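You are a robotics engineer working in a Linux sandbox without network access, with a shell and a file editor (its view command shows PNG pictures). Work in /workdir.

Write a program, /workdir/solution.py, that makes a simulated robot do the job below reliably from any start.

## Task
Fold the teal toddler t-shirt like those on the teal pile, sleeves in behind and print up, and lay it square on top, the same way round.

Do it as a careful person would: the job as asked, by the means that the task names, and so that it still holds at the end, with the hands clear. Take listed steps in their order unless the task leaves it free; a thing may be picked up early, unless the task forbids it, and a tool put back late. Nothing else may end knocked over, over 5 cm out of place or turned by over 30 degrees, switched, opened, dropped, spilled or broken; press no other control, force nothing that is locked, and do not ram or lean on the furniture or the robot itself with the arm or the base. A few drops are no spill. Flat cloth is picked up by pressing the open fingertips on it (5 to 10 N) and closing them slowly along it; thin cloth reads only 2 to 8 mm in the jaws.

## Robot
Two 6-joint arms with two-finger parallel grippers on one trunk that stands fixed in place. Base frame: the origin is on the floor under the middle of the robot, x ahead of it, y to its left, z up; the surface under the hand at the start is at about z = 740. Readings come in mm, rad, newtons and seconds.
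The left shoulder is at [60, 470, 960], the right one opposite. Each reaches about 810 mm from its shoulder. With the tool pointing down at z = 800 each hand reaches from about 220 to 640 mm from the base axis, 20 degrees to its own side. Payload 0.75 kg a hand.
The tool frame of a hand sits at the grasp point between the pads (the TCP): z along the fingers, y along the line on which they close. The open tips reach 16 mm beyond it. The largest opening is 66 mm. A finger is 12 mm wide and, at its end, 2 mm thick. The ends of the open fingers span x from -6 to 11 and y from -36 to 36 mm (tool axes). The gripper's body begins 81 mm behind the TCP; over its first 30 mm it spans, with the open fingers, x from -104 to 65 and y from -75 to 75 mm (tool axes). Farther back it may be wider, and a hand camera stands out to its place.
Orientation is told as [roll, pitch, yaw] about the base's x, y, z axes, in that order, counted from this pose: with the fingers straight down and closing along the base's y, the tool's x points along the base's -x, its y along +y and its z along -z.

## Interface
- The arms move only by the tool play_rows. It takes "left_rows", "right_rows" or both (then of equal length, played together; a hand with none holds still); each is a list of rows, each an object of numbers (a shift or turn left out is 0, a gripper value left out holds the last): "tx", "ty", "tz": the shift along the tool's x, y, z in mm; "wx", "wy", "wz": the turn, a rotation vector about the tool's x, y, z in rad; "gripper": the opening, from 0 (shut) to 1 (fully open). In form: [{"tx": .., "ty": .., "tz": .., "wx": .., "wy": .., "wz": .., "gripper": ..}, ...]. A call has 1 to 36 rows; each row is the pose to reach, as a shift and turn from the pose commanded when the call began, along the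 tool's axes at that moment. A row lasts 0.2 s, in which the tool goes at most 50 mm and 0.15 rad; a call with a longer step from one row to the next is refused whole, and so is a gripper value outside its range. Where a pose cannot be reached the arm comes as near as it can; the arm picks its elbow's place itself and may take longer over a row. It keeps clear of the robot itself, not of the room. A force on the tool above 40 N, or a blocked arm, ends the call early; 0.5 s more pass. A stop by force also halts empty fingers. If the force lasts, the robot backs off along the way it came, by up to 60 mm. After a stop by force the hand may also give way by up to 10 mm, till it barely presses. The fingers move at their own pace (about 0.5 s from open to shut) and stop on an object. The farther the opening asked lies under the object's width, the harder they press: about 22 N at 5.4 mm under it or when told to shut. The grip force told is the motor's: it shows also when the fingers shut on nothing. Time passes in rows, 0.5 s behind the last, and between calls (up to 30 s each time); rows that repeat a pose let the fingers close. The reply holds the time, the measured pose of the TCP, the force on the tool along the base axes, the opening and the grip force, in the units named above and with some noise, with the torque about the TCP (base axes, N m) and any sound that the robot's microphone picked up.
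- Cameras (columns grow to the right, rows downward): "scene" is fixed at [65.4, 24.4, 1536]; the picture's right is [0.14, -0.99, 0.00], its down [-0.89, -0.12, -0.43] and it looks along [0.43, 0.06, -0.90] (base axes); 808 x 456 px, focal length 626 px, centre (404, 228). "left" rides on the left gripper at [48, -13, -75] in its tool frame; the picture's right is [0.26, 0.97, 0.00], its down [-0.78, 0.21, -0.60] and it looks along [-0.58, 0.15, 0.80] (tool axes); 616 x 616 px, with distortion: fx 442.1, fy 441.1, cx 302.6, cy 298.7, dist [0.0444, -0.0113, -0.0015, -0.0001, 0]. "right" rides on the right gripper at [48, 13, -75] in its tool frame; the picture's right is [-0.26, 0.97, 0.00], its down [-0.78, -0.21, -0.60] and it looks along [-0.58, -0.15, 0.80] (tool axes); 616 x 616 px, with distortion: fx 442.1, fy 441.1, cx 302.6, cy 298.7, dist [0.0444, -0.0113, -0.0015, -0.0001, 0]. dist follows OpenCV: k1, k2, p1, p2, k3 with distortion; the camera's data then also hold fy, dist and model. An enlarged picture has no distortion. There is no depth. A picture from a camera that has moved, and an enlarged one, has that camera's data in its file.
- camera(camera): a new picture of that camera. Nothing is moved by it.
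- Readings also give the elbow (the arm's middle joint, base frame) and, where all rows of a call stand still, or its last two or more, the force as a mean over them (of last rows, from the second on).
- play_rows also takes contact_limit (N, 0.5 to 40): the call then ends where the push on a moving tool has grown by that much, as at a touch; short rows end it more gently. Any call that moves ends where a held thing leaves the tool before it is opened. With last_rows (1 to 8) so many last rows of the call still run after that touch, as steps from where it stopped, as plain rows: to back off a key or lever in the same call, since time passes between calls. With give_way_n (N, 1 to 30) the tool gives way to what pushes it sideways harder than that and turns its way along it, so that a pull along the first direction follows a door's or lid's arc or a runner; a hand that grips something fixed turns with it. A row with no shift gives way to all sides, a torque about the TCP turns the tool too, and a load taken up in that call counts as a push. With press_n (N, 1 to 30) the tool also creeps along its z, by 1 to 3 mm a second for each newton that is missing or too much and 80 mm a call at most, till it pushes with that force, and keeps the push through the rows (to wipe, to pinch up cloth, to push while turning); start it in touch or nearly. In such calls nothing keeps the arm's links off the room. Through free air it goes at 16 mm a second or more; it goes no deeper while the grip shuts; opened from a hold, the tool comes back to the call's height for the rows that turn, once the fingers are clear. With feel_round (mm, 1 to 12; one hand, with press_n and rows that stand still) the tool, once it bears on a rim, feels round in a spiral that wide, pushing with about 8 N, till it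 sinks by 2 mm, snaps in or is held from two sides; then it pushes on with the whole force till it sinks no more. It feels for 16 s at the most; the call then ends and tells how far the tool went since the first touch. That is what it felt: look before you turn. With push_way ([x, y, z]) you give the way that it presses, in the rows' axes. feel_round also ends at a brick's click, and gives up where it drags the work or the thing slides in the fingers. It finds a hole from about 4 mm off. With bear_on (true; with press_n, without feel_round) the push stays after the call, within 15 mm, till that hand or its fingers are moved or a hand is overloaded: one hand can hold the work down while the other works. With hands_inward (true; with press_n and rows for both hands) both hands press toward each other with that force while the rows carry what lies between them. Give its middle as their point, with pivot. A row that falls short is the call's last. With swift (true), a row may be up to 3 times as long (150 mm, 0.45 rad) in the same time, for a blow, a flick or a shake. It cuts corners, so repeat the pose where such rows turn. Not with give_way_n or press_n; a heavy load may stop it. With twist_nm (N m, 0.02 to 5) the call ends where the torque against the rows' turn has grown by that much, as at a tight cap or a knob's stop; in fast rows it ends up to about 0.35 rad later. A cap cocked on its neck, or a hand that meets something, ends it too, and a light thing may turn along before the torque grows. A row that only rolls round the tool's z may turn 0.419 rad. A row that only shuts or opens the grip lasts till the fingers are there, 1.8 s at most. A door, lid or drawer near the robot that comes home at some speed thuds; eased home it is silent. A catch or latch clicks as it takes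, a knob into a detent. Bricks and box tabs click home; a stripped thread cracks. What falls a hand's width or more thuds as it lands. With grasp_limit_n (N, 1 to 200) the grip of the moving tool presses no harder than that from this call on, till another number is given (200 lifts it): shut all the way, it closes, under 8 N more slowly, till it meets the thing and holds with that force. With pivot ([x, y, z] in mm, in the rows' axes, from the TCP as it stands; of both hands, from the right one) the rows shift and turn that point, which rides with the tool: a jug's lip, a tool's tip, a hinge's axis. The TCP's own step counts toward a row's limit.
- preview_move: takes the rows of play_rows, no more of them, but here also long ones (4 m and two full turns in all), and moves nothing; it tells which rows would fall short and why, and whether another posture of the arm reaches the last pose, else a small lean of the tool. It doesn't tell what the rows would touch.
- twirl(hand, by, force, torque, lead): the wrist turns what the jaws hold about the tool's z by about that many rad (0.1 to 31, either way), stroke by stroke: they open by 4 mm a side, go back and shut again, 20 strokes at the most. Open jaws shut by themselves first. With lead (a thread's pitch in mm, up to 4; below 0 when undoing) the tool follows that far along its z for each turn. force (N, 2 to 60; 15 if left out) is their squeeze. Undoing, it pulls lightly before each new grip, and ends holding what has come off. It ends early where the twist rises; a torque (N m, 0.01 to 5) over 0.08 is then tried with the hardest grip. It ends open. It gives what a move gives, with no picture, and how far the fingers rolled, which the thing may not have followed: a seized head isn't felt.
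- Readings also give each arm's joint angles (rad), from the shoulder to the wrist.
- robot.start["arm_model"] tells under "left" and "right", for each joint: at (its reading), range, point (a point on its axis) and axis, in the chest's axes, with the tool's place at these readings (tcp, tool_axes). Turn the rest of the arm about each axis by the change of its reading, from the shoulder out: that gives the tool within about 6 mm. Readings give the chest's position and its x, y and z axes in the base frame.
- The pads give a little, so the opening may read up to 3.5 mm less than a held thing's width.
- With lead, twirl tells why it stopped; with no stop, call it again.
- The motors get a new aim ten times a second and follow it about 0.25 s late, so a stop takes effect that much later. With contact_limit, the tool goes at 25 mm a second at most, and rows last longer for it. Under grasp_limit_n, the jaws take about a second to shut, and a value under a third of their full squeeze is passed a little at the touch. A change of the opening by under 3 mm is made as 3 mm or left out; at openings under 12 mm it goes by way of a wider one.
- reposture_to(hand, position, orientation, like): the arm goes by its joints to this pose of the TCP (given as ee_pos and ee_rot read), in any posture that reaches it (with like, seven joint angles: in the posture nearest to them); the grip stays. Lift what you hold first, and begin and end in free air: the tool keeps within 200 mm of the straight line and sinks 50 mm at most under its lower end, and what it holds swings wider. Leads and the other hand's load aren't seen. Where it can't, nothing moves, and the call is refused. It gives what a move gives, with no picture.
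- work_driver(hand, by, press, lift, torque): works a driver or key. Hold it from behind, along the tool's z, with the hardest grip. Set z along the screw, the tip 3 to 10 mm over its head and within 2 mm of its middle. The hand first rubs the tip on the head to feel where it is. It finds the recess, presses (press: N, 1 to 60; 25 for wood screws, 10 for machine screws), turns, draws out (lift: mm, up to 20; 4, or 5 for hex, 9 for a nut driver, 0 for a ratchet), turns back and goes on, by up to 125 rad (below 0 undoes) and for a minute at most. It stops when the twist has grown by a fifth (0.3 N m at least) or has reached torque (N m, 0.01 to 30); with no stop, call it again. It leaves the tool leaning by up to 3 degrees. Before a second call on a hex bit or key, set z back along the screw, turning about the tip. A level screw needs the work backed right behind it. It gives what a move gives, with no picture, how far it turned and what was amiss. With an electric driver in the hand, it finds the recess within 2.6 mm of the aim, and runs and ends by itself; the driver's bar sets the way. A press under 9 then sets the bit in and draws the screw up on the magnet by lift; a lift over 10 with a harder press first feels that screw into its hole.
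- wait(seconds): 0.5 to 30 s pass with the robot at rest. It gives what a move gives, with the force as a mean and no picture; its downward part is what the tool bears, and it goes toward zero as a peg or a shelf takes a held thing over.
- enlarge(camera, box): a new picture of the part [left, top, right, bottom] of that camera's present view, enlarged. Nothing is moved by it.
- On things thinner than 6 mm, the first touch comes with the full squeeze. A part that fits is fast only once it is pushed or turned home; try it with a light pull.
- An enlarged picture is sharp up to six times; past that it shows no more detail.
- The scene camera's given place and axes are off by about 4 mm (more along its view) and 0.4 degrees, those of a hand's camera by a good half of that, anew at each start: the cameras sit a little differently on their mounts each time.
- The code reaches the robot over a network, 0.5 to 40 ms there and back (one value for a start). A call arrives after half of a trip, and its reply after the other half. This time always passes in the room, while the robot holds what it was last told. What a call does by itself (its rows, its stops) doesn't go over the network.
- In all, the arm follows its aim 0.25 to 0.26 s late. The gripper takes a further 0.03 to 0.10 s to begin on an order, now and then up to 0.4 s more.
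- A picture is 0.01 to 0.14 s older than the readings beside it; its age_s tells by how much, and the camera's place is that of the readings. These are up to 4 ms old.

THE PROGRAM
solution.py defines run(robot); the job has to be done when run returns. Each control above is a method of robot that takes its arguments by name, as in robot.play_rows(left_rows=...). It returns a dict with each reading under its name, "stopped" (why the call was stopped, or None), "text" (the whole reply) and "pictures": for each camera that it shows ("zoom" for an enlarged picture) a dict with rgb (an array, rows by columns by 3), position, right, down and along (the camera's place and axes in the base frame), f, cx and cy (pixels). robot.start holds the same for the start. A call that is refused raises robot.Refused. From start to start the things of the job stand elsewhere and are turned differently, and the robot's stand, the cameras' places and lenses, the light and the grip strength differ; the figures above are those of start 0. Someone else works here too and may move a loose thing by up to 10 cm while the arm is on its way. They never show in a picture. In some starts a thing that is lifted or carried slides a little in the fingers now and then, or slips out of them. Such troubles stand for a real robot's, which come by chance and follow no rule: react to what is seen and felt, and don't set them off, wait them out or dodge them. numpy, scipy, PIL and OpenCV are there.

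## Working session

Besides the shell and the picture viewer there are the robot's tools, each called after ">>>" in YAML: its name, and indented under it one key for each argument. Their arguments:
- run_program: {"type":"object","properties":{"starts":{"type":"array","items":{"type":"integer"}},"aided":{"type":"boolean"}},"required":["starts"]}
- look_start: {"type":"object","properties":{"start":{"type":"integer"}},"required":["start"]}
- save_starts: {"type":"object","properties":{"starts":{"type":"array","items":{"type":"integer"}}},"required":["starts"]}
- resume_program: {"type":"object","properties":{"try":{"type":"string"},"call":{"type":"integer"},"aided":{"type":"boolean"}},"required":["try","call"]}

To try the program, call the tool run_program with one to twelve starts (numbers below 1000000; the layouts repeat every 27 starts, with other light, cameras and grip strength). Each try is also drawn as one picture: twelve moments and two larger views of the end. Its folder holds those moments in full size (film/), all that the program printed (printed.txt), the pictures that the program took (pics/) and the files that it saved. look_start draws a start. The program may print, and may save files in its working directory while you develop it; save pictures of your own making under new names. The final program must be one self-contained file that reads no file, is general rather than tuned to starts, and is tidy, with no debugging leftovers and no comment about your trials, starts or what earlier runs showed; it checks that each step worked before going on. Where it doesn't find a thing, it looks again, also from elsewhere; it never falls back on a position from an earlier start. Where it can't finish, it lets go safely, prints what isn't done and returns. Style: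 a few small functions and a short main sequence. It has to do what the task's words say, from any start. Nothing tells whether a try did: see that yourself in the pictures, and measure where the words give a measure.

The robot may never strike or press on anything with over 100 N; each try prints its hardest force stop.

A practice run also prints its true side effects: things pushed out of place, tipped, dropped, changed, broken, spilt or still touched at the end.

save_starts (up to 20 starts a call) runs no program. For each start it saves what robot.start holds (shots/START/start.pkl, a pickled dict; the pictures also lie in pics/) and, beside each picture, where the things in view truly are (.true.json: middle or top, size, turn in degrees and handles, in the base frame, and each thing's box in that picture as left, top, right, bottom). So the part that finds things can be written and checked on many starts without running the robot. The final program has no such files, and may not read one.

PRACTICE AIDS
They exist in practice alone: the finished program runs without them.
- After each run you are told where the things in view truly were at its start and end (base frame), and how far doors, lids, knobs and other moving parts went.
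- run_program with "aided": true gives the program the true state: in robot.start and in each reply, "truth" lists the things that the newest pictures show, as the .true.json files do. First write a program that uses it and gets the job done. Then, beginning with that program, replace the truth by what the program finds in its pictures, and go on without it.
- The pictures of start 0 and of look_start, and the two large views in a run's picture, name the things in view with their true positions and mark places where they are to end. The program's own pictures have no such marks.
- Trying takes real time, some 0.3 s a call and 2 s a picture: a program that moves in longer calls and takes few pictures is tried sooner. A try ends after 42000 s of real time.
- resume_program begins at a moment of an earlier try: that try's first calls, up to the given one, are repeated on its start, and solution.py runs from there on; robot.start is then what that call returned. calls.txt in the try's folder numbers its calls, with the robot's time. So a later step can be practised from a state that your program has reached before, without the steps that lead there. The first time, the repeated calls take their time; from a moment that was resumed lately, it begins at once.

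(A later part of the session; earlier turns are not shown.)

```bash
cd /workdir; cat dev/lib.py dev/lib2.py
```

```text
import numpy as np, cv2, time
from scipy.spatial.transform import Rotation as Rot
R0=np.diag([-1.,1,-1]); TABLE=740.; UP=np.array([0,0,1.]); TIP=16.
SH={'left':np.array([60,470,960.]),'right':np.array([60,-470,960.])}
SIDE={'left':1,'right':-1}
def log(*a):
    with open('log.txt','a') as f: print(*a,file=f)
def rot_of(rpy): return Rot.from_euler('xyz',rpy).as_matrix()@R0
def turn(axis,deg): return Rot.from_rotvec(np.asarray(axis,float)*np.radians(deg)).as_matrix()
def dirv(deg): return np.array([np.cos(np.radians(deg)),np.sin(np.radians(deg)),0])
def pose(yaw=0,tilt=0,roll=0):
    """yaw about z; tilt>0: fingers point toward the yaw direction; roll>0: fingers point to its left (deg)"""
    return (Rot.from_euler('z',yaw,degrees=True)*Rot.from_euler('y',-tilt,degrees=True)*Rot.from_euler('x',roll,degrees=True)).as_matrix()@R0
def lean(R,toward,deg):
    """lean the hand's body toward a level direction"""
    t=np.array([toward[0],toward[1],0.]); return turn(np.cross(UP,t/np.linalg.norm(t)),deg)@R
def overreach(h,tip,R):
    w=tip-216*R[:,2]-SH[h]
    return np.hypot(w[0],w[1])-(302+np.sqrt(max(300**2-min(w[2]-46,0)**2-max(w[2]-46,0)**2,0)))
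def lean_to_reach(h,p,R,margin=10):
    for a in np.arange(0,50,.5):
        Q=lean(R,SH[h]-p,a)
        if overreach(h,p,Q)<=-margin: break
    return Q
class Bot:
    """poses are those of the fingertips' middle"""
    def __init__(s,robot,verbose=True):
        s.r=robot; s.last=robot.start; s.v=verbose
        s.p={};s.R={};s.g={}
        for h in('left','right'):
            s.sync(h); s.g[h]=s.last[h+'_finger_gap']
            if s.g[h]<15: s.g[h]=0
        for t in s.last.get('truth',[]):
            if 'toddler' in t['name']: s.shirt=t
    def rot(s,h): return rot_of(s.last[h+'_ee_rot'])
    def pos(s,h): return np.array(s.last[h+'_ee_pos'])+TIP*s.rot(h)[:,2]
    def sync(s,h): s.p[h]=s.pos(h); s.R[h]=s.rot(h)
    def show(s,tag,hs=('left','right')):
        l=s.last
        for h in hs:
            log(f"{tag} t={l['clock']:.1f} {h} cmd={np.round(s.p[h])} err={np.round(s.pos(h)-s.p[h],1)} rerr={np.round(np.degrees(Rot.from_matrix(s.rot(h)@s.R[h].T).as_rotvec()),1)} F={l[h+'_contact_force']} gap={l[h+'_finger_gap']} gf={l[h+'_gripper_force']}",l['stopped'] or '', ' | '.join(x for x in l['text'].split('\n') if 'short' in x)[:200])
    def rows(s,h,path):
        out=[]; p0=s.p[h]-TIP*s.R[h][:,2]
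        for p,R,g in path:
            t=s.R[h].T@(p-TIP*R[:,2]-p0); w=Rot.from_matrix(s.R[h].T@R).as_rotvec()
            out.append(dict(tx=float(t[0]),ty=float(t[1]),tz=float(t[2]),wx=float(w[0]),wy=float(w[1]),wz=float(w[2]),gripper=float(np.clip(g/66,0,1))))
        return out
    def play(s,paths,tag='',**kw):
        n=max(len(p) for p in paths.values())
        paths={h:list(p)+[p[-1]]*(n-len(p)) for h,p in paths.items()}
        k=int(np.ceil(n/36)); m=int(np.ceil(n/k))
        for i in range(0,n,m):
            s.last=s.r.play_rows(**{h+'_rows':s.rows(h,p[i:i+m]) for h,p in paths.items()},**kw)
            for h,p in paths.items(): s.p[h],s.R[h],s.g[h]=p[min(n,i+m)-1]
            if s.last['stopped'] or 'out of reach' in s.last['text']:
                s.show('SHORT '+tag,list(paths))
                raise RuntimeError(tag)
        if s.v: s.show(tag,list(paths))
        return s.last
    def go(s,goals,step=45,tag='',wstep=0.14,**kw):
        """goals: hand -> list of (p,R,g[,step]) waypoints (None keeps); hands are kept in step waypoint by waypoint"""
        goals={h:(w if isinstance(w,list) else [w]) for h,w in goals.items()}
        cur={h:(s.p[h],s.R[h],s.g[h]) for h in goals}; paths={h:[] for h in goals}
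        for k in range(max(len(w) for w in goals.values())):
            nxt={};n=1
            for h,w in goals.items():
                q=w[min(k,len(w)-1)]; st=q[3] if len(q)>3 else step
                p,R,g=(c if v is None else (np.array(v,float) if i<2 else v) for i,(v,c) in enumerate(zip(q,cur[h])))
                nxt[h]=p,lean_to_reach(h,p,R,5),g
                n=max(n,np.ceil(np.linalg.norm(nxt[h][0]-cur[h][0])/st),np.ceil(Rot.from_matrix(cur[h][1].T@nxt[h][1]).magnitude()/wstep))
            n=int(n)
            for h in goals:
                a,b=cur[h],nxt[h]; w=Rot.from_matrix(a[1].T@b[1]).as_rotvec()
                for i in range(1,n+1):
                    u=i/n; paths[h].append((a[0]+u*(b[0]-a[0]),a[1]@Rot.from_rotvec(u*w).as_matrix(),a[2]+u*(b[2]-a[2])))
            cur=nxt
        return s.play(paths,tag,**kw)
    def snap(s,cam='scene',name=None):
        r=s.r.camera(camera=cam); pic=r['pictures'][cam]
        if name:
            import pickle
            cv2.imwrite(name+'.png',pic['rgb'][:,:,::-1])
            pickle.dump({**{k:v for k,v in {**s.last,**r}.items() if k!='pictures'},'cam':cam,'pic':{k:v for k,v in pic.items() if k!='rgb'}},open(name+'.pkl','wb'))
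        for t in r.get('truth',[]):
            if 'toddler' in t['name']:
                s.shirt=t
                if cam=='scene': log('truth',name,t['own_corners'],t['neck'],t['top_z'])
        return pic
class Frame:
    def __init__(s,o,yaw): s.o=np.array(o[:2],float); s.yaw=yaw
    def at(s,u,v,z=0): return np.array([*s.o,TABLE+z])+u*dirv(s.yaw)+v*dirv(s.yaw+90)
    def of(s,p): d=np.array([p[0]-s.o[0],p[1]-s.o[1],0]); return np.array([d@dirv(s.yaw),d@dirv(s.yaw+90)])
def frame_through(p,u,v,yaw):
    return Frame(np.array(p[:2])-(u*dirv(yaw)+v*dirv(yaw+90))[:2],yaw)
def true_frame(t):
    c=np.array(t['own_corners']);h=(c[0]+c[1])/2;d=np.array(t['neck'])-h
    return Frame(h,np.degrees(np.arctan2(d[1],d[0])))
def pinch(b,specs,margin=8,sink=12,name=None,via=None):
    """specs: hand -> (edge point, outward normal, depth, R)"""
    mid={h:e+n*(margin-d)/2 for h,(e,n,d,R) in specs.items()}
    b.go({h:(via[h] if via and h in via else [])+[(mid[h]+55*UP,R,d+margin),(mid[h]+14*UP,R,d+margin,25)] for h,(e,n,d,R) in specs.items()},tag='above')
    for h in specs: mid[h]=mid[h]+(mid[h]-b.pos(h))*[1,1,0]
    b.go({h:(mid[h]-sink*UP,None,None) for h in specs},tag='press',step=10)
    if name:
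        for h in specs: b.snap(h,name+h[0]+'0')
    b.play({h:[(mid[h]-sink*UP-n*k*(d+margin)/2,R,g*(d+margin)) for k,g in((.25,.75),(.5,.5),(.75,.25),(1,0),(1,0))] for h,(e,n,d,R) in specs.items()},tag='pinch')
    if name:
        for h in specs: b.snap(h,name+h[0]+'1')
PARK={'left':([330,430,930],pose(0),40),'right':([330,-560,950],pose(0),40)}
def project(pic,P):
    d=np.asarray(P,float)-pic['position']
    z=np.maximum(d@pic['along'],1e-3); x=d@pic['right']/z; y=d@pic['down']/z
    if 'dist' in pic:
        k1,k2,p1,p2,k3=pic['dist']; r=np.minimum(x*x+y*y,2.5); s=1+k1*r+k2*r*r+k3*r**3
        x,y=x*s+2*p1*x*y+p2*(r+2*x*x),y*s+p1*(r+2*y*y)+2*p2*x*y
    return np.stack([pic['cx']+pic['f']*x,pic['cy']+pic.get('fy',pic['f'])*y],-1)
def top(pic,z=742,x=(720,140),y=(450,-680),res=1):
    X,Y=np.meshgrid(np.arange(x[0],x[1],-res),np.arange(y[0],y[1],-res),indexing='ij')
    uv=project(pic,np.stack([X,Y,np.full(X.shape,z)],-1)).astype(np.float32)-0.5
    return cv2.remap(pic['rgb'],uv[...,0],uv[...,1],cv2.INTER_CUBIC)

def teal(rgb):
    f=cv2.GaussianBlur(rgb.astype(np.float32),(0,0),1.0); R,G=f[...,0],f[...,1]
    return (G-R)/(G+R+8)>0.10
def blob(pic,near,z=748):
    pic={**pic,**{k:np.array(pic[k],float) for k in('position','right','down','along')}}
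    m=teal(top(pic,z)).astype(np.uint8); m=cv2.morphologyEx(m,cv2.MORPH_OPEN,np.ones((5,5)))
    cs=[c for c in cv2.findContours(m,cv2.RETR_EXTERNAL,cv2.CHAIN_APPROX_NONE)[0] if cv2.contourArea(c)>5000]
    Ps=[np.c_[720-c[:,0,1],450-c[:,0,0]].astype(float) for c in cs]
    return min(Ps,key=lambda P:np.linalg.norm(P.mean(0)-np.array(near[:2])))
def box(P,yaw0):
    """frame at the box's middle, half length, half width"""
    F=Frame(P.mean(0),yaw0)
    for _ in range(3):
        Q=np.array([F.of(p) for p in P]); u,v=Q.T; lo,hi=np.percentile(Q,[3,97],axis=0); c=(lo+hi)/2; h=(hi-lo)/2
        sides=[(abs(u-c[0])<.7*h[0])&(s*(v-c[1])>0) for s in(1,-1)]
        ends=[(abs(v-c[1])<.7*h[1])&(s*(u-c[0])>0) for s in(1,-1)]
        k=np.mean([np.polyfit(u[m],v[m],1)[0] for m in sides]); l,r=[np.median(v[m]) for m in sides]; f,n=[np.median(u[m]) for m in ends]
        F=Frame(F.at((f+n)/2,(l+r)/2),F.yaw+np.degrees(k))
    log('box',np.round(F.o),round(F.yaw,1),'L',round(f-n),'W',round(l-r))
    return F,(f-n)/2,(l-r)/2
def zoom(b,name,c,half=170,z=750):
    pic=b.scene; P=np.array([[c[0]+i*half,c[1]+j*half,z] for i in(-1,1) for j in(-1,1)]); uv=project(pic,P)
    lo=np.maximum(uv.min(0),0); hi=np.minimum(uv.max(0),[808,456])
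    r=b.r.enlarge(camera='scene',box=[int(lo[0]),int(lo[1]),int(hi[0]),int(hi[1])]); pic=r['pictures']['zoom']
    import pickle
    cv2.imwrite(name+'.png',pic['rgb'][:,:,::-1])
    pickle.dump({**{k:v for k,v in {**b.last,**r}.items() if k!='pictures'},'cam':'scene','pic':{k:v for k,v in pic.items() if k!='rgb'}},open(name+'.pkl','wb'))
    return pic
def pile_truth(b,cam='scene'):
    t=sorted([t for t in b.r.camera(camera=cam).get('truth',[]) if 'folded' in t['name']],key=lambda t:-t['centre'][2])
    log('pile',[(a['centre'],a['yaw']+90) for a in t])
    return Frame(t[0]['centre'],t[0]['yaw']+90) if t else None
def measure(b,name,G,half=170):
    if b.dry: return G,90,86
    return box(blob(zoom(b,name,G.o,half),G.o),G.yaw)
```

```bash
cd /workdir; cat dev/e14.py
```

```text
import os
def both(f): return {h:f(h,s) for h,s in SIDE.items()}
def inward(F,h,s,tilt=16): return pose(np.clip((F.yaw+90)%180-90+s*90,-105,105),-tilt)
def fold_sleeve(b,F,h,along=45,d=26,du=4,top=42,ext=89,step=25):
    s=SIDE[h]
    e=np.array([217,188])+along*np.array([0.846,0.533]); n=np.array([-0.533,0.846]); m=e-n*d
    pinch(b,{h:(F.at(e[0],s*e[1]),n[0]*dirv(F.yaw)+s*n[1]*dirv(F.yaw+90),d,pose(F.yaw+s*32,0,-s*2))})
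    v0=m[1]; v1=2*ext-v0+12
    way=[]
    for k,z in((0,.18),(.12,.62),(.3,.9),(.5,1),(.7,.9),(.88,.55),(1,.18)):
        P=F.at(m[0]+du*k,s*(v0+(v1-v0)*k),max(12,z*top))
        way.append((P,lean_to_reach(h,P,pose(F.yaw+s*(32-64*k))),0,step))
    b.go({h:way},tag='fold',wstep=0.15)
    P=way[-1][0]-s*35*dirv(F.yaw+90-s*32)+3*UP; R=lean_to_reach(h,P,pose(F.yaw-s*32))
    b.go({h:[(None,None,22),(P,R,None,15),(P+60*UP,R,None),([380,s*330,930],pose(0),40)]},tag='rel')
def half(b,F,v0=78,rise=210,sweep=25,gap=22,over=0):
    d=26; n=-dirv(F.yaw)
    Rs=both(lambda h,s:lean(inward(F,h,s),n,2))
    pinch(b,both(lambda h,s:(F.at(0,s*v0),n,d,Rs[h])))
    b.go(both(lambda h,s:[(F.at(u,s*(v0+2),z),None,0,st) for u,z,st in((d,12,25),(d+10,70,25),(d+10,rise,20))]),tag='raise')
    b.snap('scene','raised')
    if not b.dry: log('neck',F.of(b.shirt['neck']))
    neck=493-rise; u1=neck-d-2+over; u0=d+10
    way=both(lambda h,s:[])
    for k,z in((.1,175),(.3,150),(.6,112),(.85,62),(1,22)):
        for h,s in SIDE.items():
            P=F.at(u0+(u1-u0)*k,s*(v0+2),z); way[h].append((P,lean_to_reach(h,P,Rs[h]),0,20))
    b.go(way,tag='over')
    w={}
    for h,s in SIDE.items():
        P=F.at(u1+sweep,s*(v0+8),20); R=lean_to_reach(h,P,Rs[h])
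        w[h]=[(None,None,gap),(P,R,None,15),(P+60*UP,R,None),(P+130*UP+[-100,s*250,0],Rs[h],None)]
    b.go(w,tag='rel')
    return Frame(F.at(neck-85,0),F.yaw)
def slide(b,A,B,spots,g=50,sink=10,step=15,tilt=19):
    """spots: hand -> (u, v, yaw) in the frame"""
    def hand(h,k,z):
        u,v,a=spots[h]; F=Frame(A.o+k*(B.o-A.o),A.yaw+k*(B.yaw-A.yaw)); P=F.at(u,v,z)
        return P,lean_to_reach(h,P,pose(F.yaw+a,-tilt),margin=4),g
    n=int(max(np.linalg.norm(hand(h,1,0)[0]-hand(h,0,0)[0]) for h in SIDE)/step+abs(B.yaw-A.yaw)/15)+1
    b.go(both(lambda h,s:[hand(h,0,90),hand(h,0,25)+(30,),hand(h,0,-sink)+(12,)]),tag='press')
    b.go(both(lambda h,s:[hand(h,k,-sink)+(25,) for k in np.linspace(0,1,n+1)[1:]]+[hand(h,1,20)+(15,),hand(h,1,90)]),tag='slide')
def turn90(b,A,B,r=64,**kw):
    a=135-A.yaw+((A.yaw+45)%90-45)
    slide(b,A,B,{'left':(*(r*dirv(a))[:2],a-28),'right':(*(-r*dirv(a))[:2],a-180+28)},**kw)
def away(b): b.go(both(lambda h,s:([340,s*400,950],pose(s*70,-10),40)),tag='away')
def drag_pile(b,A,to):
    h='right'; R=pose(-60)
    b.go({h:[(A.at(0,0,130),R,30),(A.at(0,0,55),R,30,30),(A.at(0,0,31),R,30,10)]},tag='down')
    b.go({h:[(np.array([*to,TABLE+31]),R,30,20),(np.array([*to,TABLE+130]),R,30,30)]},tag='drag')

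def push(b,h,A,B,side,tilt=0,z=10,hw=88):
    D=B.o-A.o; M=Frame([0,0],(A.yaw+B.yaw)/2); du,dv=M.of(D); off=np.clip(hw*du/dv*side,-45,45)
    def hand(k,gap,up,st):
        F=Frame(A.o+k*D,A.yaw+k*(B.yaw-A.yaw)); P=F.at(off,side*(hw+6+gap),up)
        return P,lean_to_reach(h,P,pose(F.yaw-side*90,tilt),4),66,st
    b.go({h:[hand(0,30,140,45),hand(0,30,40,30),hand(0,30,z,15)]},tag='down')
    b.snap(h,'push%d'%side)
    n=int(np.linalg.norm(D)/40)+1
    b.go({h:[hand(0,0,z,10)]+[hand(k,0,z,20) for k in np.linspace(0,1,n+1)[1:]]},tag='push')
    b.go({h:[hand(1,25,z+5,15),hand(1,35,150,40)]},tag='up')

def scoop(b,specs,lam,prof):
    """specs: hand -> (edge, n, R0); prof: (outer tip's depth, opening)"""
    def at(h,depth,g,z):
        e,n,R=specs[h]; c,s=np.cos(np.radians(lam)),np.sin(np.radians(lam))
        return e-n*depth+z*UP+g/2*(-n*c+UP*s),lean(R,n,lam),g
    b.go({h:[at(h,*prof[0],80),at(h,*prof[0],14)+(25,),at(h,*prof[0],-10)+(10,)] for h in specs},tag='press')
    for h in specs: b.snap(h,'s'+h[0]+'0')
    b.go({h:at(h,*prof[1],-10)+(8,) for h in specs},tag='in')
    for h in specs: b.snap(h,'s'+h[0]+'1')
    path={h:[at(h,*(np.array(prof[1])*(1-k)+k*np.array(prof[2])),-10) for k in(.25,.5,.75,1,1,1)] for h in specs}
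    b.play(path,tag='shut')
def half_n(b,F,W,rise=210,short=0,sweep=30,gap=22):
    d=26; v=W-8; u=388.2-(v-61.6)*.416; a=22.6
    ns=both(lambda h,s:dirv(F.yaw+s*a))
    pinch(b,both(lambda h,s:(F.at(u,s*v),ns[h],d,lean_to_reach(h,F.at(u-10,s*v),pose(F.yaw+s*(90+a),-26)))),name='sh')
    ug,vg=u-d*.923,v-d*.384+2; u0=ug-10
    def wp(h,s,u,z,k,g,st,dv=0):
        P=F.at(u,s*(vg+dv),z); return P,lean_to_reach(h,P,pose(F.yaw+s*(90+a*k),-22-4*k)),g,st
    b.go(both(lambda h,s:[wp(h,s,uu,z,k,0,st) for uu,z,k,st in((ug,12,1,25),(u0,70,.7,25),(u0,rise,0,20))]),tag='raise')
    b.snap('scene','raised')
    hem=u0-(457-rise)
    if not b.dry: log('hem',hem,[F.of(c) for c in b.shirt['own_corners'][:2]])
    u1=hem+d-short
    b.go(both(lambda h,s:[wp(h,s,u0+(u1-u0)*k,z,-k,0,20) for k,z in((.1,175),(.3,150),(.6,112),(.85,62),(1,22))]),tag='over')
    b.go(both(lambda h,s:[(None,None,gap),wp(h,s,u1-sweep,20,-1,gap,15,12),wp(h,s,u1-sweep,80,-1,gap,45,12),wp(h,s,u1,150,0,gap,45,250)]),tag='rel')
    return Frame(F.at(hem+85,0),F.yaw+180)
def lay(b,G,P,l,ug,u1,vg,Rat,drag):
    """hanging length l, grip at (ug, vg) of G; ends with the grip at u1 of P"""
    top=41; f=np.sign(np.cos(np.radians(G.yaw)))
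    def wp(h,s,F,u,z,k,st):
        p=F.at(u,s*vg*(f if F is G else 1),z); return p,lean_to_reach(h,p,Rat(h,s,k),2),0,st
    b.go(both(lambda h,s:[wp(h,s,G,ug-k*l,z,kk,20) for k,z,kk in((0,15,0),(.1,.45*l,.2))]),tag='lift0')
    zoom(b,'hang0',G.o); b.snap('left','sl3'); b.snap('right','sr3')
    b.go(both(lambda h,s:[wp(h,s,G,ug-k*l,z,kk,20) for k,z,kk in((.3,.8*l,.4),(.45,l+top+40,.5))]),tag='lift')
    u0=u1-l-drag
    b.go(both(lambda h,s:[wp(h,s,P,u0,l+top+40,.5,15)]*3),tag='carry')
    zoom(b,'there',P.o)
    b.go(both(lambda h,s:[wp(h,s,P,u0+(u1-u0)*k,top+z*l+12,.5+k/2,15) for k,z in((0,.92),(.2,.8),(.5,.56),(.8,.27),(.93,.1),(1,0))]),tag='lay')
    zoom(b,'laid',P.o)
def flip(b,G,L,W,P,lam,prof,ln,drag):
    n=dirv(G.yaw); v0=W-16; d=prof[2][0]
    scoop(b,both(lambda h,s:(G.at(L,-s*v0),n,inward(G,h,s,13-5*s))),lam,prof)
    Rat=lambda h,s,k:lean(inward(G if k<.45 else P,h,s,13-5*s*(1-2*k)),dirv(P.yaw),-lam*(1-2*k) if k<.5 else ln*(2*k-1))
    u1=94-d; lay(b,G,P,2*L-d,L-d,u1,v0+2,Rat,drag)
    def wp(h,s,u,z,dv,st):
        p=P.at(u,s*(v0+dv),41+z); return p,lean_to_reach(h,p,Rat(h,s,1),2),24,st
    b.go(both(lambda h,s:[(None,None,24),wp(h,s,u1+d,12,8,12),wp(h,s,u1+d+5,80,15,30)]),tag='rel')
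def carry(b,G,L,W,P,lam,prof,inset,diag,drag):
    d=prof[2][0]
    scoop(b,both(lambda h,s:(G.at(L-inset,s*W),dirv(G.yaw+s*(90-diag)),pose(G.yaw-s*diag))),lam,prof)
    def Rat(h,s,k):
        a=(G if k<.45 else P).yaw; return lean(pose(a-s*diag),dirv(a+s*(90-diag)),lam)
    du,dv=d*np.sin(np.radians(diag)),d*np.cos(np.radians(diag))
    u1=94-inset-du; lay(b,G,P,2*L-inset-du,L-inset-du,u1,W-dv+4,Rat,drag)
    def wp(h,s,k,z,st):
        p=P.at(u1+k*du,s*(W-dv+k*dv),41+z); return p,lean_to_reach(h,p,Rat(h,s,1),2),24,st
    b.go(both(lambda h,s:[(None,None,24),wp(h,s,1.2,14,12),wp(h,s,1.5,80,30)]),tag='rel')
P1=[(-20,60),(15,40),(35,0)]; P2=[(-20,66),(25,56),(30,0)]; P3=[(-20,66),(20,50),(42,0)]
S1=[(-18,56),(10,36),(28,0)]; S2=[(-18,60),(18,46),(26,0)]
VAR=[(0,18,P1,0,5),(0,18,P2,18,5),(10,18,P1,18,15),(10,18,P2,0,15),(10,19,P3,18,5),(0,19,P3,0,15),
     (0,24,S1,28,0,5),(0,30,S2,28,0,15),(10,30,S1,34,0,5),(10,24,S2,34,0,15),(0,30,S1,20,15,5),(10,33,S2,20,15,15)]
def job(b,k,F,pile=None):
    h='right'; V=VAR[k]
    b.go({'left':([380,330,930],pose(0),40),'right':([350,-400,1040],pose(0,-25),66)})
    if not b.dry: b.snap(h,'pile'); pile=pile_truth(b,h)
    for h in('left','right'):
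        fold_sleeve(b,F,h); b.snap('scene',h+'end')
    W=87
    F0=F; F=Frame([275,5],0) if k<6 else Frame([212,0],0)
    slide(b,F0,F,both(lambda h,s:(250 if k<6 else 90,s*66,s*90)),g=60); away(b); zoom(b,'strip',F.at(190,0),230); b.snap('scene')
    if not b.dry:
        F=frame_through(b.shirt['neck'],385,0,F.yaw); Q=np.array([F.of(p) for p in blob(b.snap('scene'),F.at(100,0),745)])
        m=(Q[:,0]>15)&(Q[:,0]<60) if k<6 else (Q[:,0]>320)&(Q[:,0]<365)
        vl,vr=np.median(Q[m&(Q[:,1]>0),1]),np.median(Q[m&(Q[:,1]<0),1]); W=(vl-vr)/2
        F=Frame(F.at(0,(vl+vr)/2),F.yaw); log('strip',vl,vr)
    G=half(b,F,v0=W-12,over=V[0]) if k<6 else half_n(b,F,W,short=V[0])
    G,L,W=measure(b,'half',G)
    M=Frame([385,15],G.yaw-90); turn90(b,G,M)
    away(b); M,L,W=measure(b,'turn1',M)
    E=Frame([440,105],-180) if k<6 else Frame([358,110],0); turn90(b,M,E)
    away(b); E,L,W=measure(b,'turn2',E)
    P=Frame([350,-160],5); push(b,'right',pile,P,-1); away(b)
    if not b.dry: P=pile_truth(b)
    zoom(b,'ready',P.o)
    (flip if k<6 else carry)(b,E,L,W,P,*V[1:])
    away(b); zoom(b,'placed',P.o)
    push(b,'right',P,pile,1,tilt=22)
    b.go({'right':([350,-400,1040],pose(0,-25),66)}); b.snap('right','final')
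def run(robot):
    try:
        b=Bot(robot); b.dry=False; k=STARTS.index(int(os.getcwd().split('start')[-1]))
        b.scene=b.snap('scene'); b.scene={**b.scene,**{k:np.array(b.scene[k],float) for k in('position','right','down','along')}}
        job(b,k,true_frame(b.shirt))
    except Exception:
        import traceback; log(traceback.format_exc()[-600:])
STARTS=[13+27*i for i in range(12)]
```

```bash
cd /workdir; cat dev/dry.py dev/kin.py dev/grid.py; cat dev/t4.py; cat runs/024_start283/log.txt | cut -c1-220; ls runs/024_start283
```

```text
import sys; sys.path.insert(0,'/workdir/dev')
from kin import Check
exec(open('/workdir/solution.py').read())
def log(*a): pass
def zoom(*a,**k): pass
class Dry(Bot):
    dry=True
    def __init__(s):
        s.p={'left':np.array([387,221,1012.]),'right':np.array([340,-96,962.])}; s.R={h:pose(0) for h in SIDE}; s.g={h:66 for h in SIDE}; s.c=Check(); s.t=0; s.n=0
    def pos(s,h): return s.p[h]
    def snap(s,*a): pass
    def play(s,paths,tag='',**kw):
        n=max(len(p) for p in paths.values()); s.t+=n*.2+.5; s.n+=1
        for i in range(n):
            for h,p in paths.items(): s.p[h],s.R[h],s.g[h]=p[min(i,len(p)-1)]
            s.c.row({h:(s.p[h],s.R[h]) for h in SIDE},f'{s.n}{tag}')
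for k in range(12):
    b=Dry(); job(b,k,Frame((255,14),0),Frame((333,-415),15)); print(k,round(b.t),{k:v for k,v in b.c.worst.items() if v[0]<(25 if 'table' in k else 14 if 'q5min' in k else 3 if 'q2' in k else 4.7)})
import numpy as np
SH={'left':np.array([60,470,960.]),'right':np.array([60,-470,960.])}
def joints(h,tip,R):
    """az, q2, q3, q4, q5, q6 (deg) on the start's branch"""
    w=tip-216*R[:,2]-SH[h]; az=np.arctan2(w[1],w[0]); r=np.hypot(w[0],w[1]); d=np.hypot(r,w[2])
    c=(306**2+d*d-300**2)/(2*306*d)
    if c>1: return None
    up=np.arctan2(r,w[2])-np.arccos(c); e=np.array([np.cos(az),np.sin(az),0]); z=np.array([0,0,1.])
    E=306*(np.sin(up)*e+np.cos(up)*z); f=(w-E)/300; a=np.cross(z,e); dn=np.cross(a,f)
    t=R[:,2]; q5=np.arccos(t@f); q4=np.arctan2(t@a,t@dn)
    a2=np.cross(f,t); a2/=np.linalg.norm(a2)
    q6=np.arctan2(np.cross(a2,R[:,1])@t,a2@R[:,1])
    return np.degrees([az,up-0.196,np.arccos(np.clip(E@f/306,-1,1)),q4,q5,q6])
BODY=np.array([[x,y,z] for x in(-104,-50,0,65) for y in(-75,0,75) for z in(-97,-127)]+[[85,y,-95] for y in(-30,30)]+[[x,y,-160] for x in(-104,40) for y in(-40,40)]+[[0,y,0] for y in(-36,36)],float)
class Check:
    def __init__(s): s.worst={}; s.prev={}
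    def note(s,k,v,tag):
        if k not in s.worst or v<s.worst[k][0]: s.worst[k]=(round(float(v),1),tag)
    def row(s,P,tag):
        for h,(p,R) in P.items():
            q=joints(h,p,R)
            if q is None: s.note(h+' reach',-99,tag); continue
            s.note(h+' q2',70-q[1],tag); s.note(h+' q5',126-q[4],tag); s.note(h+' q5min',q[4],tag)
            if h in s.prev: q[5]+=360*np.round((s.prev[h][5]-q[5])/360)
            s.note(h+' roll',175-abs(q[5]),tag); s.prev[h]=q
            B=p+BODY@R.T; s.note(h+' plate',np.max([B[:,0]-180,B[:,2]-850],0).min(),tag); s.note(h+' table',B[:-2,2].min()-740,tag)
        A,B=[p+BODY@R.T for p,R in P.values()]; n=P['left'][0]-P['right'][0]; n[2]=0; n/=np.linalg.norm(n)
        s.note('hands',(A@n).min()-(B@n).max(),tag)
if __name__=='__main__':
    import pickle; from scipy.spatial.transform import Rotation as Rot
    for s in(0,1):
      st=pickle.load(open(f'/workdir/shots/{s}/start.pkl','rb'))
      for h in SH:
        R=Rot.from_euler('xyz',st[h+'_ee_rot']).as_matrix()@np.diag([-1,1,-1]); print(joints(h,np.array(st[h+'_ee_pos'])+16*R[:,2],R).round(1),np.degrees(st[h+'_joint angles']).round(1))
import sys; sys.path.insert(0,'/workdir/dev')
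from vis import *
import os,glob
def tile(run,n,size,cx,cy,half,z=748):
    z=785 if n in('placed','back','laid','there') else z
    if not os.path.exists(f'/workdir/runs/{run}/{n}.pkl'): im=np.zeros((size,size,3),np.uint8)
    else:
        r,p=shot(run,n)
        if r['cam']=='scene':
            t=[t for t in r.get('truth',[]) if 'toddler' in t['name']]
            if cx is None: x,y=t[0]['centre'][:2] if t else (400,0)
            else: x,y=cx,cy
            im=top(p,z,(x+half,x-half),(y+half,y-half),2*half/size)
        else: im=p['rgb'][::-1,::-1]
    im=cv2.resize(np.ascontiguousarray(im),(size,size),interpolation=cv2.INTER_AREA)
    cv2.putText(im,run.split('start')[-1]+' '+n,(4,14),0,0.5,(255,255,0),1)
    return im
if __name__=='__main__':
    a=sys.argv
    if a[2]=='all': runs=sorted([os.path.basename(d) for d in glob.glob(f'/workdir/runs/{a[1]}_start*')],key=lambda s:int(s.split('start')[-1]))
    else: runs=[f'{i}_start{s}' for i in a[1].split(',') for s in a[2].split(',') if os.path.exists(f'/workdir/runs/{i}_start{s}')]
    names=a[3].split(','); cols=int(a[4]); size=int(a[5]); half=int(a[6]) if len(a)>6 else 230
    cx,cy=(float(a[7]),float(a[8])) if len(a)>8 else (None,None)
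    ims=[tile(r,n,size,cx,cy,half) for r in runs for n in names]
    while len(ims)%cols: ims.append(np.zeros_like(ims[0]))
    save(np.vstack([np.hstack(ims[i:i+cols]) for i in range(0,len(ims),cols)]))
exec(open('/workdir/dev/t2.py').read().split("if __name__")[0])
ims=[]
for run,n,c,r_,st in [('018_start27','pile',(400,-350),220,1.2),('018_start34','pile',(400,-350),220,1.2),('018_start31','pile',(400,-350),220,1.2),('024_start202','shr0',(580,-70),60,1/3),('024_start256','shl0',(580,70),60,1/3),('024_start13','push-1',(340,-420),180,1),('024_start283','push1',(340,-160),180,1),('024_start283','placed',(340,-160),180,1)]:
    r,p=vis.shot(run,n); p=arr(p); pl=Plan(p,c,r_,PILE.heights if r_>100 else (3,6),2 if r_>100 else 1)
    im=np.zeros(pl.cloth.shape+(3,),np.uint8); im[pl.cloth]=(0,160,160); im[pl.bare]=(150,110,60); im[pl.print]=255
    ims.append(cv2.resize(im[::-1,::-1],(360,360),interpolation=0))
    if r_>100:
        F,seen,ag=pl.search(PILE.outline,np.arange(-44,45,4),np.array(c),130); print(run,n,F.place,F.yaw,round(seen,2),round(ag,2),len(pl.rim().points))
vis.save(np.vstack([np.hstack(ims[i:i+4]) for i in range(0,len(ims),4)]))
truth None [[256.0, -137.0, 742.0], [254.0, 164.0, 742.0], [559.0, 246.0, 743.0], [562.0, -214.0, 743.0]] [640.0, 16.0, 742.0] 748.0
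 t=1.8 left cmd=[380. 330. 930.] err=[-0.1 -0.5 -5.5] rerr=[ 0.1  1.  -0.1] F=[10.9, -5.4, -0.5] gap=39.6 gf=0.0  
 t=1.8 right cmd=[ 350. -400. 1040.] err=[-1.   0.3  1.4] rerr=[ 1.  -0.5  0.1] F=[-10.3, -1.5, -4.2] gap=66.0 gf=0.0  
pile [([333.0, -415.0, 770.0], 15.0), ([336.0, -405.0, 750.0], 13.0)]
above t=3.8 left cmd=[514. 220. 754.] err=[3.1 0.3 7.5] rerr=[-0.5 -0.3  0.1] F=[-3.4, 2.1, 4.5] gap=33.6 gf=0.1  
press t=4.9 left cmd=[510. 219. 728.] err=[ 7.5 -1.3 13.2] rerr=[-0.9 -1.   0.1] F=[6.3, -3.3, 11.9] gap=33.2 gf=0.0  
pinch t=6.4 left cmd=[520. 205. 728.] err=[ 6.4  1.  14. ] rerr=[-0.7 -1.3  0.3] F=[-13.5, 9.3, 10.3] gap=3.2 gf=30.1  
fold t=9.6 left cmd=[528.  15. 752.] err=[ 2.6 -0.   7.4] rerr=[-0.1 -0.1  0.8] F=[-5.8, 4.6, 3.7] gap=2.8 gf=28.9  
rel t=13.3 left cmd=[380. 330. 930.] err=[ 2.6 -4.3 -0.6] rerr=[-0.3  0.3 -0.2] F=[10.9, -5.0, -2.1] gap=39.8 gf=0.1  
truth leftend [[258.0, -136.0, 742.0], [257.0, 91.0, 746.0], [554.0, -21.0, 756.0], [565.0, -210.0, 742.0]] [638.0, 23.0, 742.0] 765.0
above t=16.0 right cmd=[ 516. -189.  754.] err=[-1.   0.8  4.4] rerr=[0.5 0.3 0.1] F=[-9.6, -6.0, 4.2] gap=34.0 gf=0.0  
press t=17.1 right cmd=[ 517. -190.  728.] err=[-0.7  2.3 12.3] rerr=[ 0.5  0.2 -0.2] F=[-18.0, -10.5, 16.6] gap=35.2 gf=3.7  
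pinch t=18.7 right cmd=[ 526. -176.  728.] err=[ 3.7  2.4 12.2] rerr=[ 1.1 -0.8 -0.3] F=[-13.8, -11.3, 10.3] gap=3.2 gf=29.4  
fold t=21.8 right cmd=[528.  15. 752.] err=[5.  1.5 7.1] rerr=[ 0.5 -0.1 -0.6] F=[3.6, 3.0, 4.3] gap=3.0 gf=28.4  
rel t=25.7 right cmd=[ 380. -330.  930.] err=[ 0.3  1.6 -7.6] rerr=[0.4 0.4 0.1] F=[10.2, 3.8, -2.6] gap=40.0 gf=0.0  
truth rightend [[261.0, -57.0, 747.0], [257.0, 90.0, 746.0], [547.0, -15.0, 754.0], [562.0, 53.0, 757.0]] [637.0, 18.0, 742.0] 767.0
press t=29.9 left cmd=[345.  80. 730.] err=[ 6.3 -5.4 16.4] rerr=[-1.1 -1.1  0.2] F=[-1.6, 3.1, 13.6] gap=58.2 gf=0.0  
press t=29.9 right cmd=[345. -52. 730.] err=[ 3.6  3.5 12.7] rerr=[ 1.1 -0.6 -0.3] F=[-2.7, -4.8, 10.9] gap=60.0 gf=0.1  
slide t=32.5 left cmd=[302.  66. 830.] err=[ -1.9   6.1 -12.8] rerr=[1.7 0.7 0.3] F=[-0.3, 0.4, -8.2] gap=60.4 gf=0.1  
slide t=32.5 right cmd=[302. -66. 830.] err=[ -2.7  -4.8 -14.5] rerr=[-1.2  0.7 -0.1] F=[0.4, -1.5, -6.3] gap=60.0 gf=0.3  
away t=35.2 left cmd=[340. 400. 950.] err=[-3.   2.1 -5.4] rerr=[-0.5  0.8 -0.1] F=[-0.2, -0.1, -7.4] gap=39.6 gf=0.2  
away t=35.2 right cmd=[ 340. -400.  950.] err=[-4.1  0.1 -8.6] rerr=[0.7 1.4 0. ] F=[2.1, 1.3, -7.4] gap=39.8 gf=0.1  
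truth None [[222.0, -67.0, 747.0], [218.0, 76.0, 747.0], [505.0, -31.0, 754.0], [520.0, 36.0, 758.0]] [596.0, 1.0, 742.0] 767.0
truth None [[222.0, -67.0, 747.0], [218.0, 76.0, 747.0], [505.0, -31.0, 754.0], [520.0, 36.0, 758.0]] [596.0, 1.0, 742.0] 767.0
strip 95.00000000000001 -84.99999999999999
above t=38.2 left cmd=[582.  85. 754.] err=[0.4 2.  5.2] rerr=[0.1 0.1 0.2] F=[-14.6, 9.5, 4.2] gap=33.6 gf=0.1  
above t=38.2 right cmd=[582. -73. 754.] err=[-1.5 -2.3  1.9] rerr=[-0.1  0.4 -0.3] F=[-17.1, -11.4, 4.8] gap=33.8 gf=0.0  
press t=39.4 left cmd=[582.  83. 728.] err=[ 5.4 -1.3 18. ] rerr=[-0.9 -0.8  0.6] F=[-15.1, 9.8, 11.9] gap=33.6 gf=0.4  
press t=39.4 right cmd=[584. -70. 728.] err=[ 2.6  1.7 12. ] rerr=[ 0.9 -0.4 -0.5] F=[-16.2, -11.7, 10.4] gap=34.0 gf=0.4  
pinch t=41.0 left cmd=[566.  76. 728.] err=[14.6 -0.5 17.9] rerr=[-1.3 -1.8  0.9] F=[19.0, -8.3, 8.9] gap=2.8 gf=19.8  
pinch t=41.0 right cmd=[568. -64. 728.] err=[10.9  0.7 12.2] rerr=[ 1.3 -1.3 -0.6] F=[19.6, 9.1, 6.2] gap=0.8 gf=25.7  
raise t=43.8 left cmd=[557.  80. 950.] err=[ -1.6   0.7 -25.2] rerr=[1.2 2.1 0.3] F=[-0.8, 0.4, -6.2] gap=2.8 gf=19.1  
raise t=43.8 right cmd=[557. -68. 950.] err=[ -2.6  -0.6 -26.6] rerr=[-1.2  2.4 -0.2] F=[0.4, 1.2, -7.1] gap=0.6 gf=25.0  
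truth raised [[304.0, -69.0, 747.0], [300.0, 74.0, 747.0], [542.0, -30.0, 859.0], [530.0, 27.0, 865.0]] [595.0, 4.0, 922.0] 944.0
hem 98.7156 [array([ 93., -75.]), array([89., 68.])]
over t=47.7 left cmd=[336.  80. 762.] err=[ 3.5 -0.1  1.6] rerr=[ 0.  -0.2  0.5] F=[4.7, -3.9, 1.7] gap=2.8 gf=19.3  
over t=47.7 right cmd=[336. -68. 762.] err=[7.1 0.7 4.9] rerr=[ 0.4 -0.4 -0.5] F=[2.8, 2.3, 2.7] gap=0.6 gf=24.6  
rel t=50.8 left cmd=[336. 330. 890.] err=[ 3.4 -4.3 -2.9] rerr=[-0.2  0.2 -0.2] F=[11.0, -3.3, -3.3] gap=21.6 gf=0.0  
rel t=50.8 right cmd=[ 336. -318.  890.] err=[-0.7  3.  -3.3] rerr=[0.3 0.4 0.3] F=[10.3, 3.5, -3.9] gap=21.6 gf=0.0  
box [385.   9.] 183.8 L 195 W 191
press t=54.6 left cmd=[337.  51. 730.] err=[ 8.  -5.4 18.8] rerr=[-1.3 -1.3 -0.1] F=[-6.2, 8.1, 17.1] gap=49.6 gf=0.0  
press t=54.6 right cmd=[433. -33. 730.] err=[ 4.5  3.2 18. ] rerr=[ 0.7 -0.6 -0.5] F=[1.1, -1.5, 11.8] gap=49.8 gf=1.0  
slide t=58.7 left cmd=[427.  63. 830.] err=[ -3.6   5.3 -20.8] rerr=[ 1.2  1.7 -0.2] F=[-0.8, -0.3, -7.0] gap=49.6 gf=0.1  
slide t=58.7 right cmd=[343. -33. 830.] err=[ -1.8  -5.3 -19. ] rerr=[-1.6  1.   0.1] F=[-0.2, -1.3, -7.5] gap=49.6 gf=0.0  
away t=61.0 left cmd=[340. 400. 950.] err=[ 0.2 -2.8 -3. ] rerr=[-0.7  0.1 -0.5] F=[11.2, -1.6, -1.2] gap=40.8 gf=0.0  
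away t=61.0 right cmd=[ 340. -400.  950.] err=[-0.7  1.8 -6.4] rerr=[ 1.   1.3 -0. ] F=[1.3, 0.2, -7.1] gap=40.8 gf=0.1  
box [381.  26.] 98.4 L 190 W 191
press t=64.9 left cmd=[329.  64. 730.] err=[ 5.6 -6.9 18.3] rerr=[-1.6 -1.3  0.4] F=[-2.7, 5.6, 17.1] gap=49.6 gf=0.1  
press t=64.9 right cmd=[432. -13. 730.] err=[ 5.7  4.  17.3] rerr=[ 0.7 -0.7 -0.6] F=[11.9, 10.2, 15.5] gap=49.8 gf=0.8  
slide t=69.6 left cmd=[403. 155. 830.] err=[ -4.4   0.3 -14.3] rerr=[0.9 1.4 0. ] F=[-0.9, -0.5, -6.1] gap=49.6 gf=0.1  
slide t=69.6 right cmd=[313.  65. 830.] err=[ -2.1  -5.9 -21.5] rerr=[-1.9  0.8  0. ] F=[0.6, -1.0, -6.9] gap=49.6 gf=0.1  
away t=72.3 left cmd=[340. 400. 950.] err=[ 3.3 -3.8 -3.3] rerr=[-1.   0.2 -0.5] F=[10.8, -1.3, -1.9] gap=40.8 gf=0.0  
away t=72.3 right cmd=[ 340. -400.  950.] err=[ -2.5   3.2 -10.1] rerr=[ 0.7  1.4 -0.2] F=[2.3, 1.0, -7.8] gap=40.8 gf=0.0  
box [348. 123.] -1.4 L 189 W 194
down t=78.6 right cmd=[ 344. -540.  750.] err=[4.8 3.1 2.2] rerr=[ 1.  -0.7 -0.2] F=[2.3, -0.7, 5.7] gap=64.0 gf=0.1  
push t=82.7 right cmd=[ 337. -256.  750.] err=[1.  1.1 4.8] rerr=[ 0.8 -0.6 -0.1] F=[-7.1, -6.9, 2.6] gap=64.0 gf=0.0  
up t=84.5 right cmd=[ 340. -290.  890.] err=[-5.7  0.5 -7.9] rerr=[-0.1  0.9 -0. ] F=[-0.5, 1.3, -7.5] gap=64.0 gf=0.0  
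away t=89.2 left cmd=[340. 400. 950.] err=[ 0.2 -1.9 -3.1] rerr=[-0.5  0.6 -0.1] F=[4.6, -1.4, -1.8] gap=40.8 gf=0.1  
away t=89.2 right cmd=[ 340. -400.  950.] err=[ 0.4  1.2 -4.8] rerr=[0.7 0.6 0.8] F=[10.2, 2.4, -1.7] gap=40.8 gf=0.1  
pile [([342.0, -157.0, 770.0], 3.0), ([342.0, -162.0, 750.0], 3.0)]
press t=93.4 left cmd=[423. 212. 744.] err=[ 0.  -0.6 11.1] rerr=[-0.3  0.1  0.3] F=[-18.6, 12.4, 20.5] gap=56.0 gf=0.0  
press t=93.4 right cmd=[418.  30. 744.] err=[ 1.4 -0.2  7.8] rerr=[ 0.2 -0.2 -0.3] F=[-6.5, -7.7, 7.1] gap=56.4 gf=0.0  
in t=94.5 left cmd=[417. 194. 739.] err=[ 8.  12.  11.2] rerr=[-0.5 -0.2  1.4] F=[-6.0, 18.2, 21.9] gap=36.0 gf=0.3  
in t=94.5 right cmd=[414.  49. 739.] err=[ 5.1 -1.   7.2] rerr=[ 0.3 -0.5 -0.3] F=[-12.4, -17.4, 8.3] gap=35.6 gf=0.1  
shut t=96.4 left cmd=[417. 191. 730.] err=[ 4.8 -1.8 12.5] rerr=[-0.9 -1.   0.1] F=[-10.9, 6.8, 13.5] gap=2.8 gf=32.3  
shut t=96.4 right cmd=[413.  51. 730.] err=[ 4.8  1.  12.1] rerr=[ 0.5 -0.5 -0.4] F=[-9.3, -13.4, 10.3] gap=8.4 gf=7.9  
lift0 t=97.9 left cmd=[401. 196. 813.] err=[ 0.8 -0.3 -7.1] rerr=[0.3 0.6 0.1] F=[10.9, -4.1, -7.5] gap=2.6 gf=32.0  
lift0 t=97.9 right cmd=[397.  48. 813.] err=[  0.   -2.5 -21.9] rerr=[-1.3  0.9 -0.4] F=[13.9, 15.2, -5.8] gap=7.6 gf=6.9  
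lift t=100.5 left cmd=[344. 197. 982.] err=[ -0.3   1.7 -10.3] rerr=[0.3 1.  0.3] F=[1.4, -0.2, -7.2] gap=2.6 gf=32.0  
lift t=100.5 right cmd=[340.  49. 982.] err=[  1.4  -2.6 -23.3] rerr=[-1.9  1.1 -0.2] F=[0.5, 0.5, -6.8] gap=7.6 gf=6.5  
carry t=105.7 left cmd=[239. -88. 982.] err=[2.5 2.7 2.1] rerr=[-0.1 -0.9  0.3] F=[-6.6, 17.2, -4.7] gap=2.6 gf=32.1  
carry t=105.7 right cmd=[ 246. -236.  982.] err=[ 2.3 -0.1 -3.1] rerr=[ 0.   0.3 -0.2] F=[7.7, 7.5, -0.4] gap=7.6 gf=6.9  
lay t=110.4 left cmd=[405. -80. 793.] err=[1.  0.4 2.1] rerr=[ 0.1 -0.5  0.2] F=[-16.0, 17.4, 2.2] gap=2.6 gf=32.1  
lay t=110.4 right cmd=[ 413. -227.  793.] err=[-5.3  1.8  4.8] rerr=[0.5 0.3 0.2] F=[-9.9, -3.3, 3.6] gap=7.6 gf=6.4  
rel t=112.6 left cmd=[414. -42. 861.] err=[ -0.2   2.  -25.3] rerr=[1.5 0.9 0. ] F=[7.9, -8.8, -4.5] gap=23.6 gf=0.1  
rel t=112.6 right cmd=[ 425. -263.  861.] err=[ -5.5   2.4 -12.2] rerr=[0.1 1.6 0.3] F=[-0.3, 1.3, -8.0] gap=23.6 gf=0.0  
away t=116.0 left cmd=[340. 400. 950.] err=[ 1.1 -1.3 -4.3] rerr=[-0.8  0.3 -0.2] F=[11.7, -1.5, -1.2] gap=40.6 gf=0.1  
away t=116.0 right cmd=[ 340. -400.  950.] err=[ 0.4  3.  -4.9] rerr=[0.9 0.8 0.3] F=[8.5, 1.7, -2.4] gap=38.8 gf=0.0  
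down t=119.8 right cmd=[353. -32. 750.] err=[3.9 0.8 8.1] rerr=[ 0.3 -0.2  0. ] F=[-0.5, -0.9, 4.1] gap=66.0 gf=0.1  
push t=123.7 right cmd=[ 325. -320.  750.] err=[-1.2  1.1 -3.4] rerr=[-0.3  0.5 -0.2] F=[6.3, 8.5, -7.1] gap=66.0 gf=0.0  
up t=125.4 right cmd=[ 316. -286.  890.] err=[-3.3 -5.1 -8.1] rerr=[-0.7  0.5 -0.3] F=[1.8, -0.2, -7.2] gap=66.0 gf=0.0  
 t=128.2 right cmd=[ 350. -400. 1040.] err=[-2.7 -0.7  0.5] rerr=[ 0.6 -0.5 -0. ] F=[-10.4, -1.5, -5.0] gap=66.0 gf=0.1  
calls.txt
film.png
final.pkl
final.png
half.pkl
half.png
hang0.pkl
hang0.png
laid.pkl
laid.png
leftend.pkl
leftend.png
log.txt
pile.pkl
pile.png
placed.pkl
placed.png
printed.txt
push-1.pkl
push-1.png
push1.pkl
push1.png
raised.pkl
raised.png
ready.pkl
ready.png
rightend.pkl
rightend.png
shl0.pkl
shl0.png
shl1.pkl
shl1.png
shr0.pkl
shr0.png
shr1.pkl
shr1.png
sl0.pkl
sl0.png
sl1.pkl
sl1.png
sl3.pkl
sl3.png
solution.py
sr0.pkl
sr0.png
sr1.pkl
sr1.png
sr3.pkl
sr3.png
strip.pkl
strip.png
there.pkl
there.png
turn1.pkl
turn1.png
turn2.pkl
turn2.png
```

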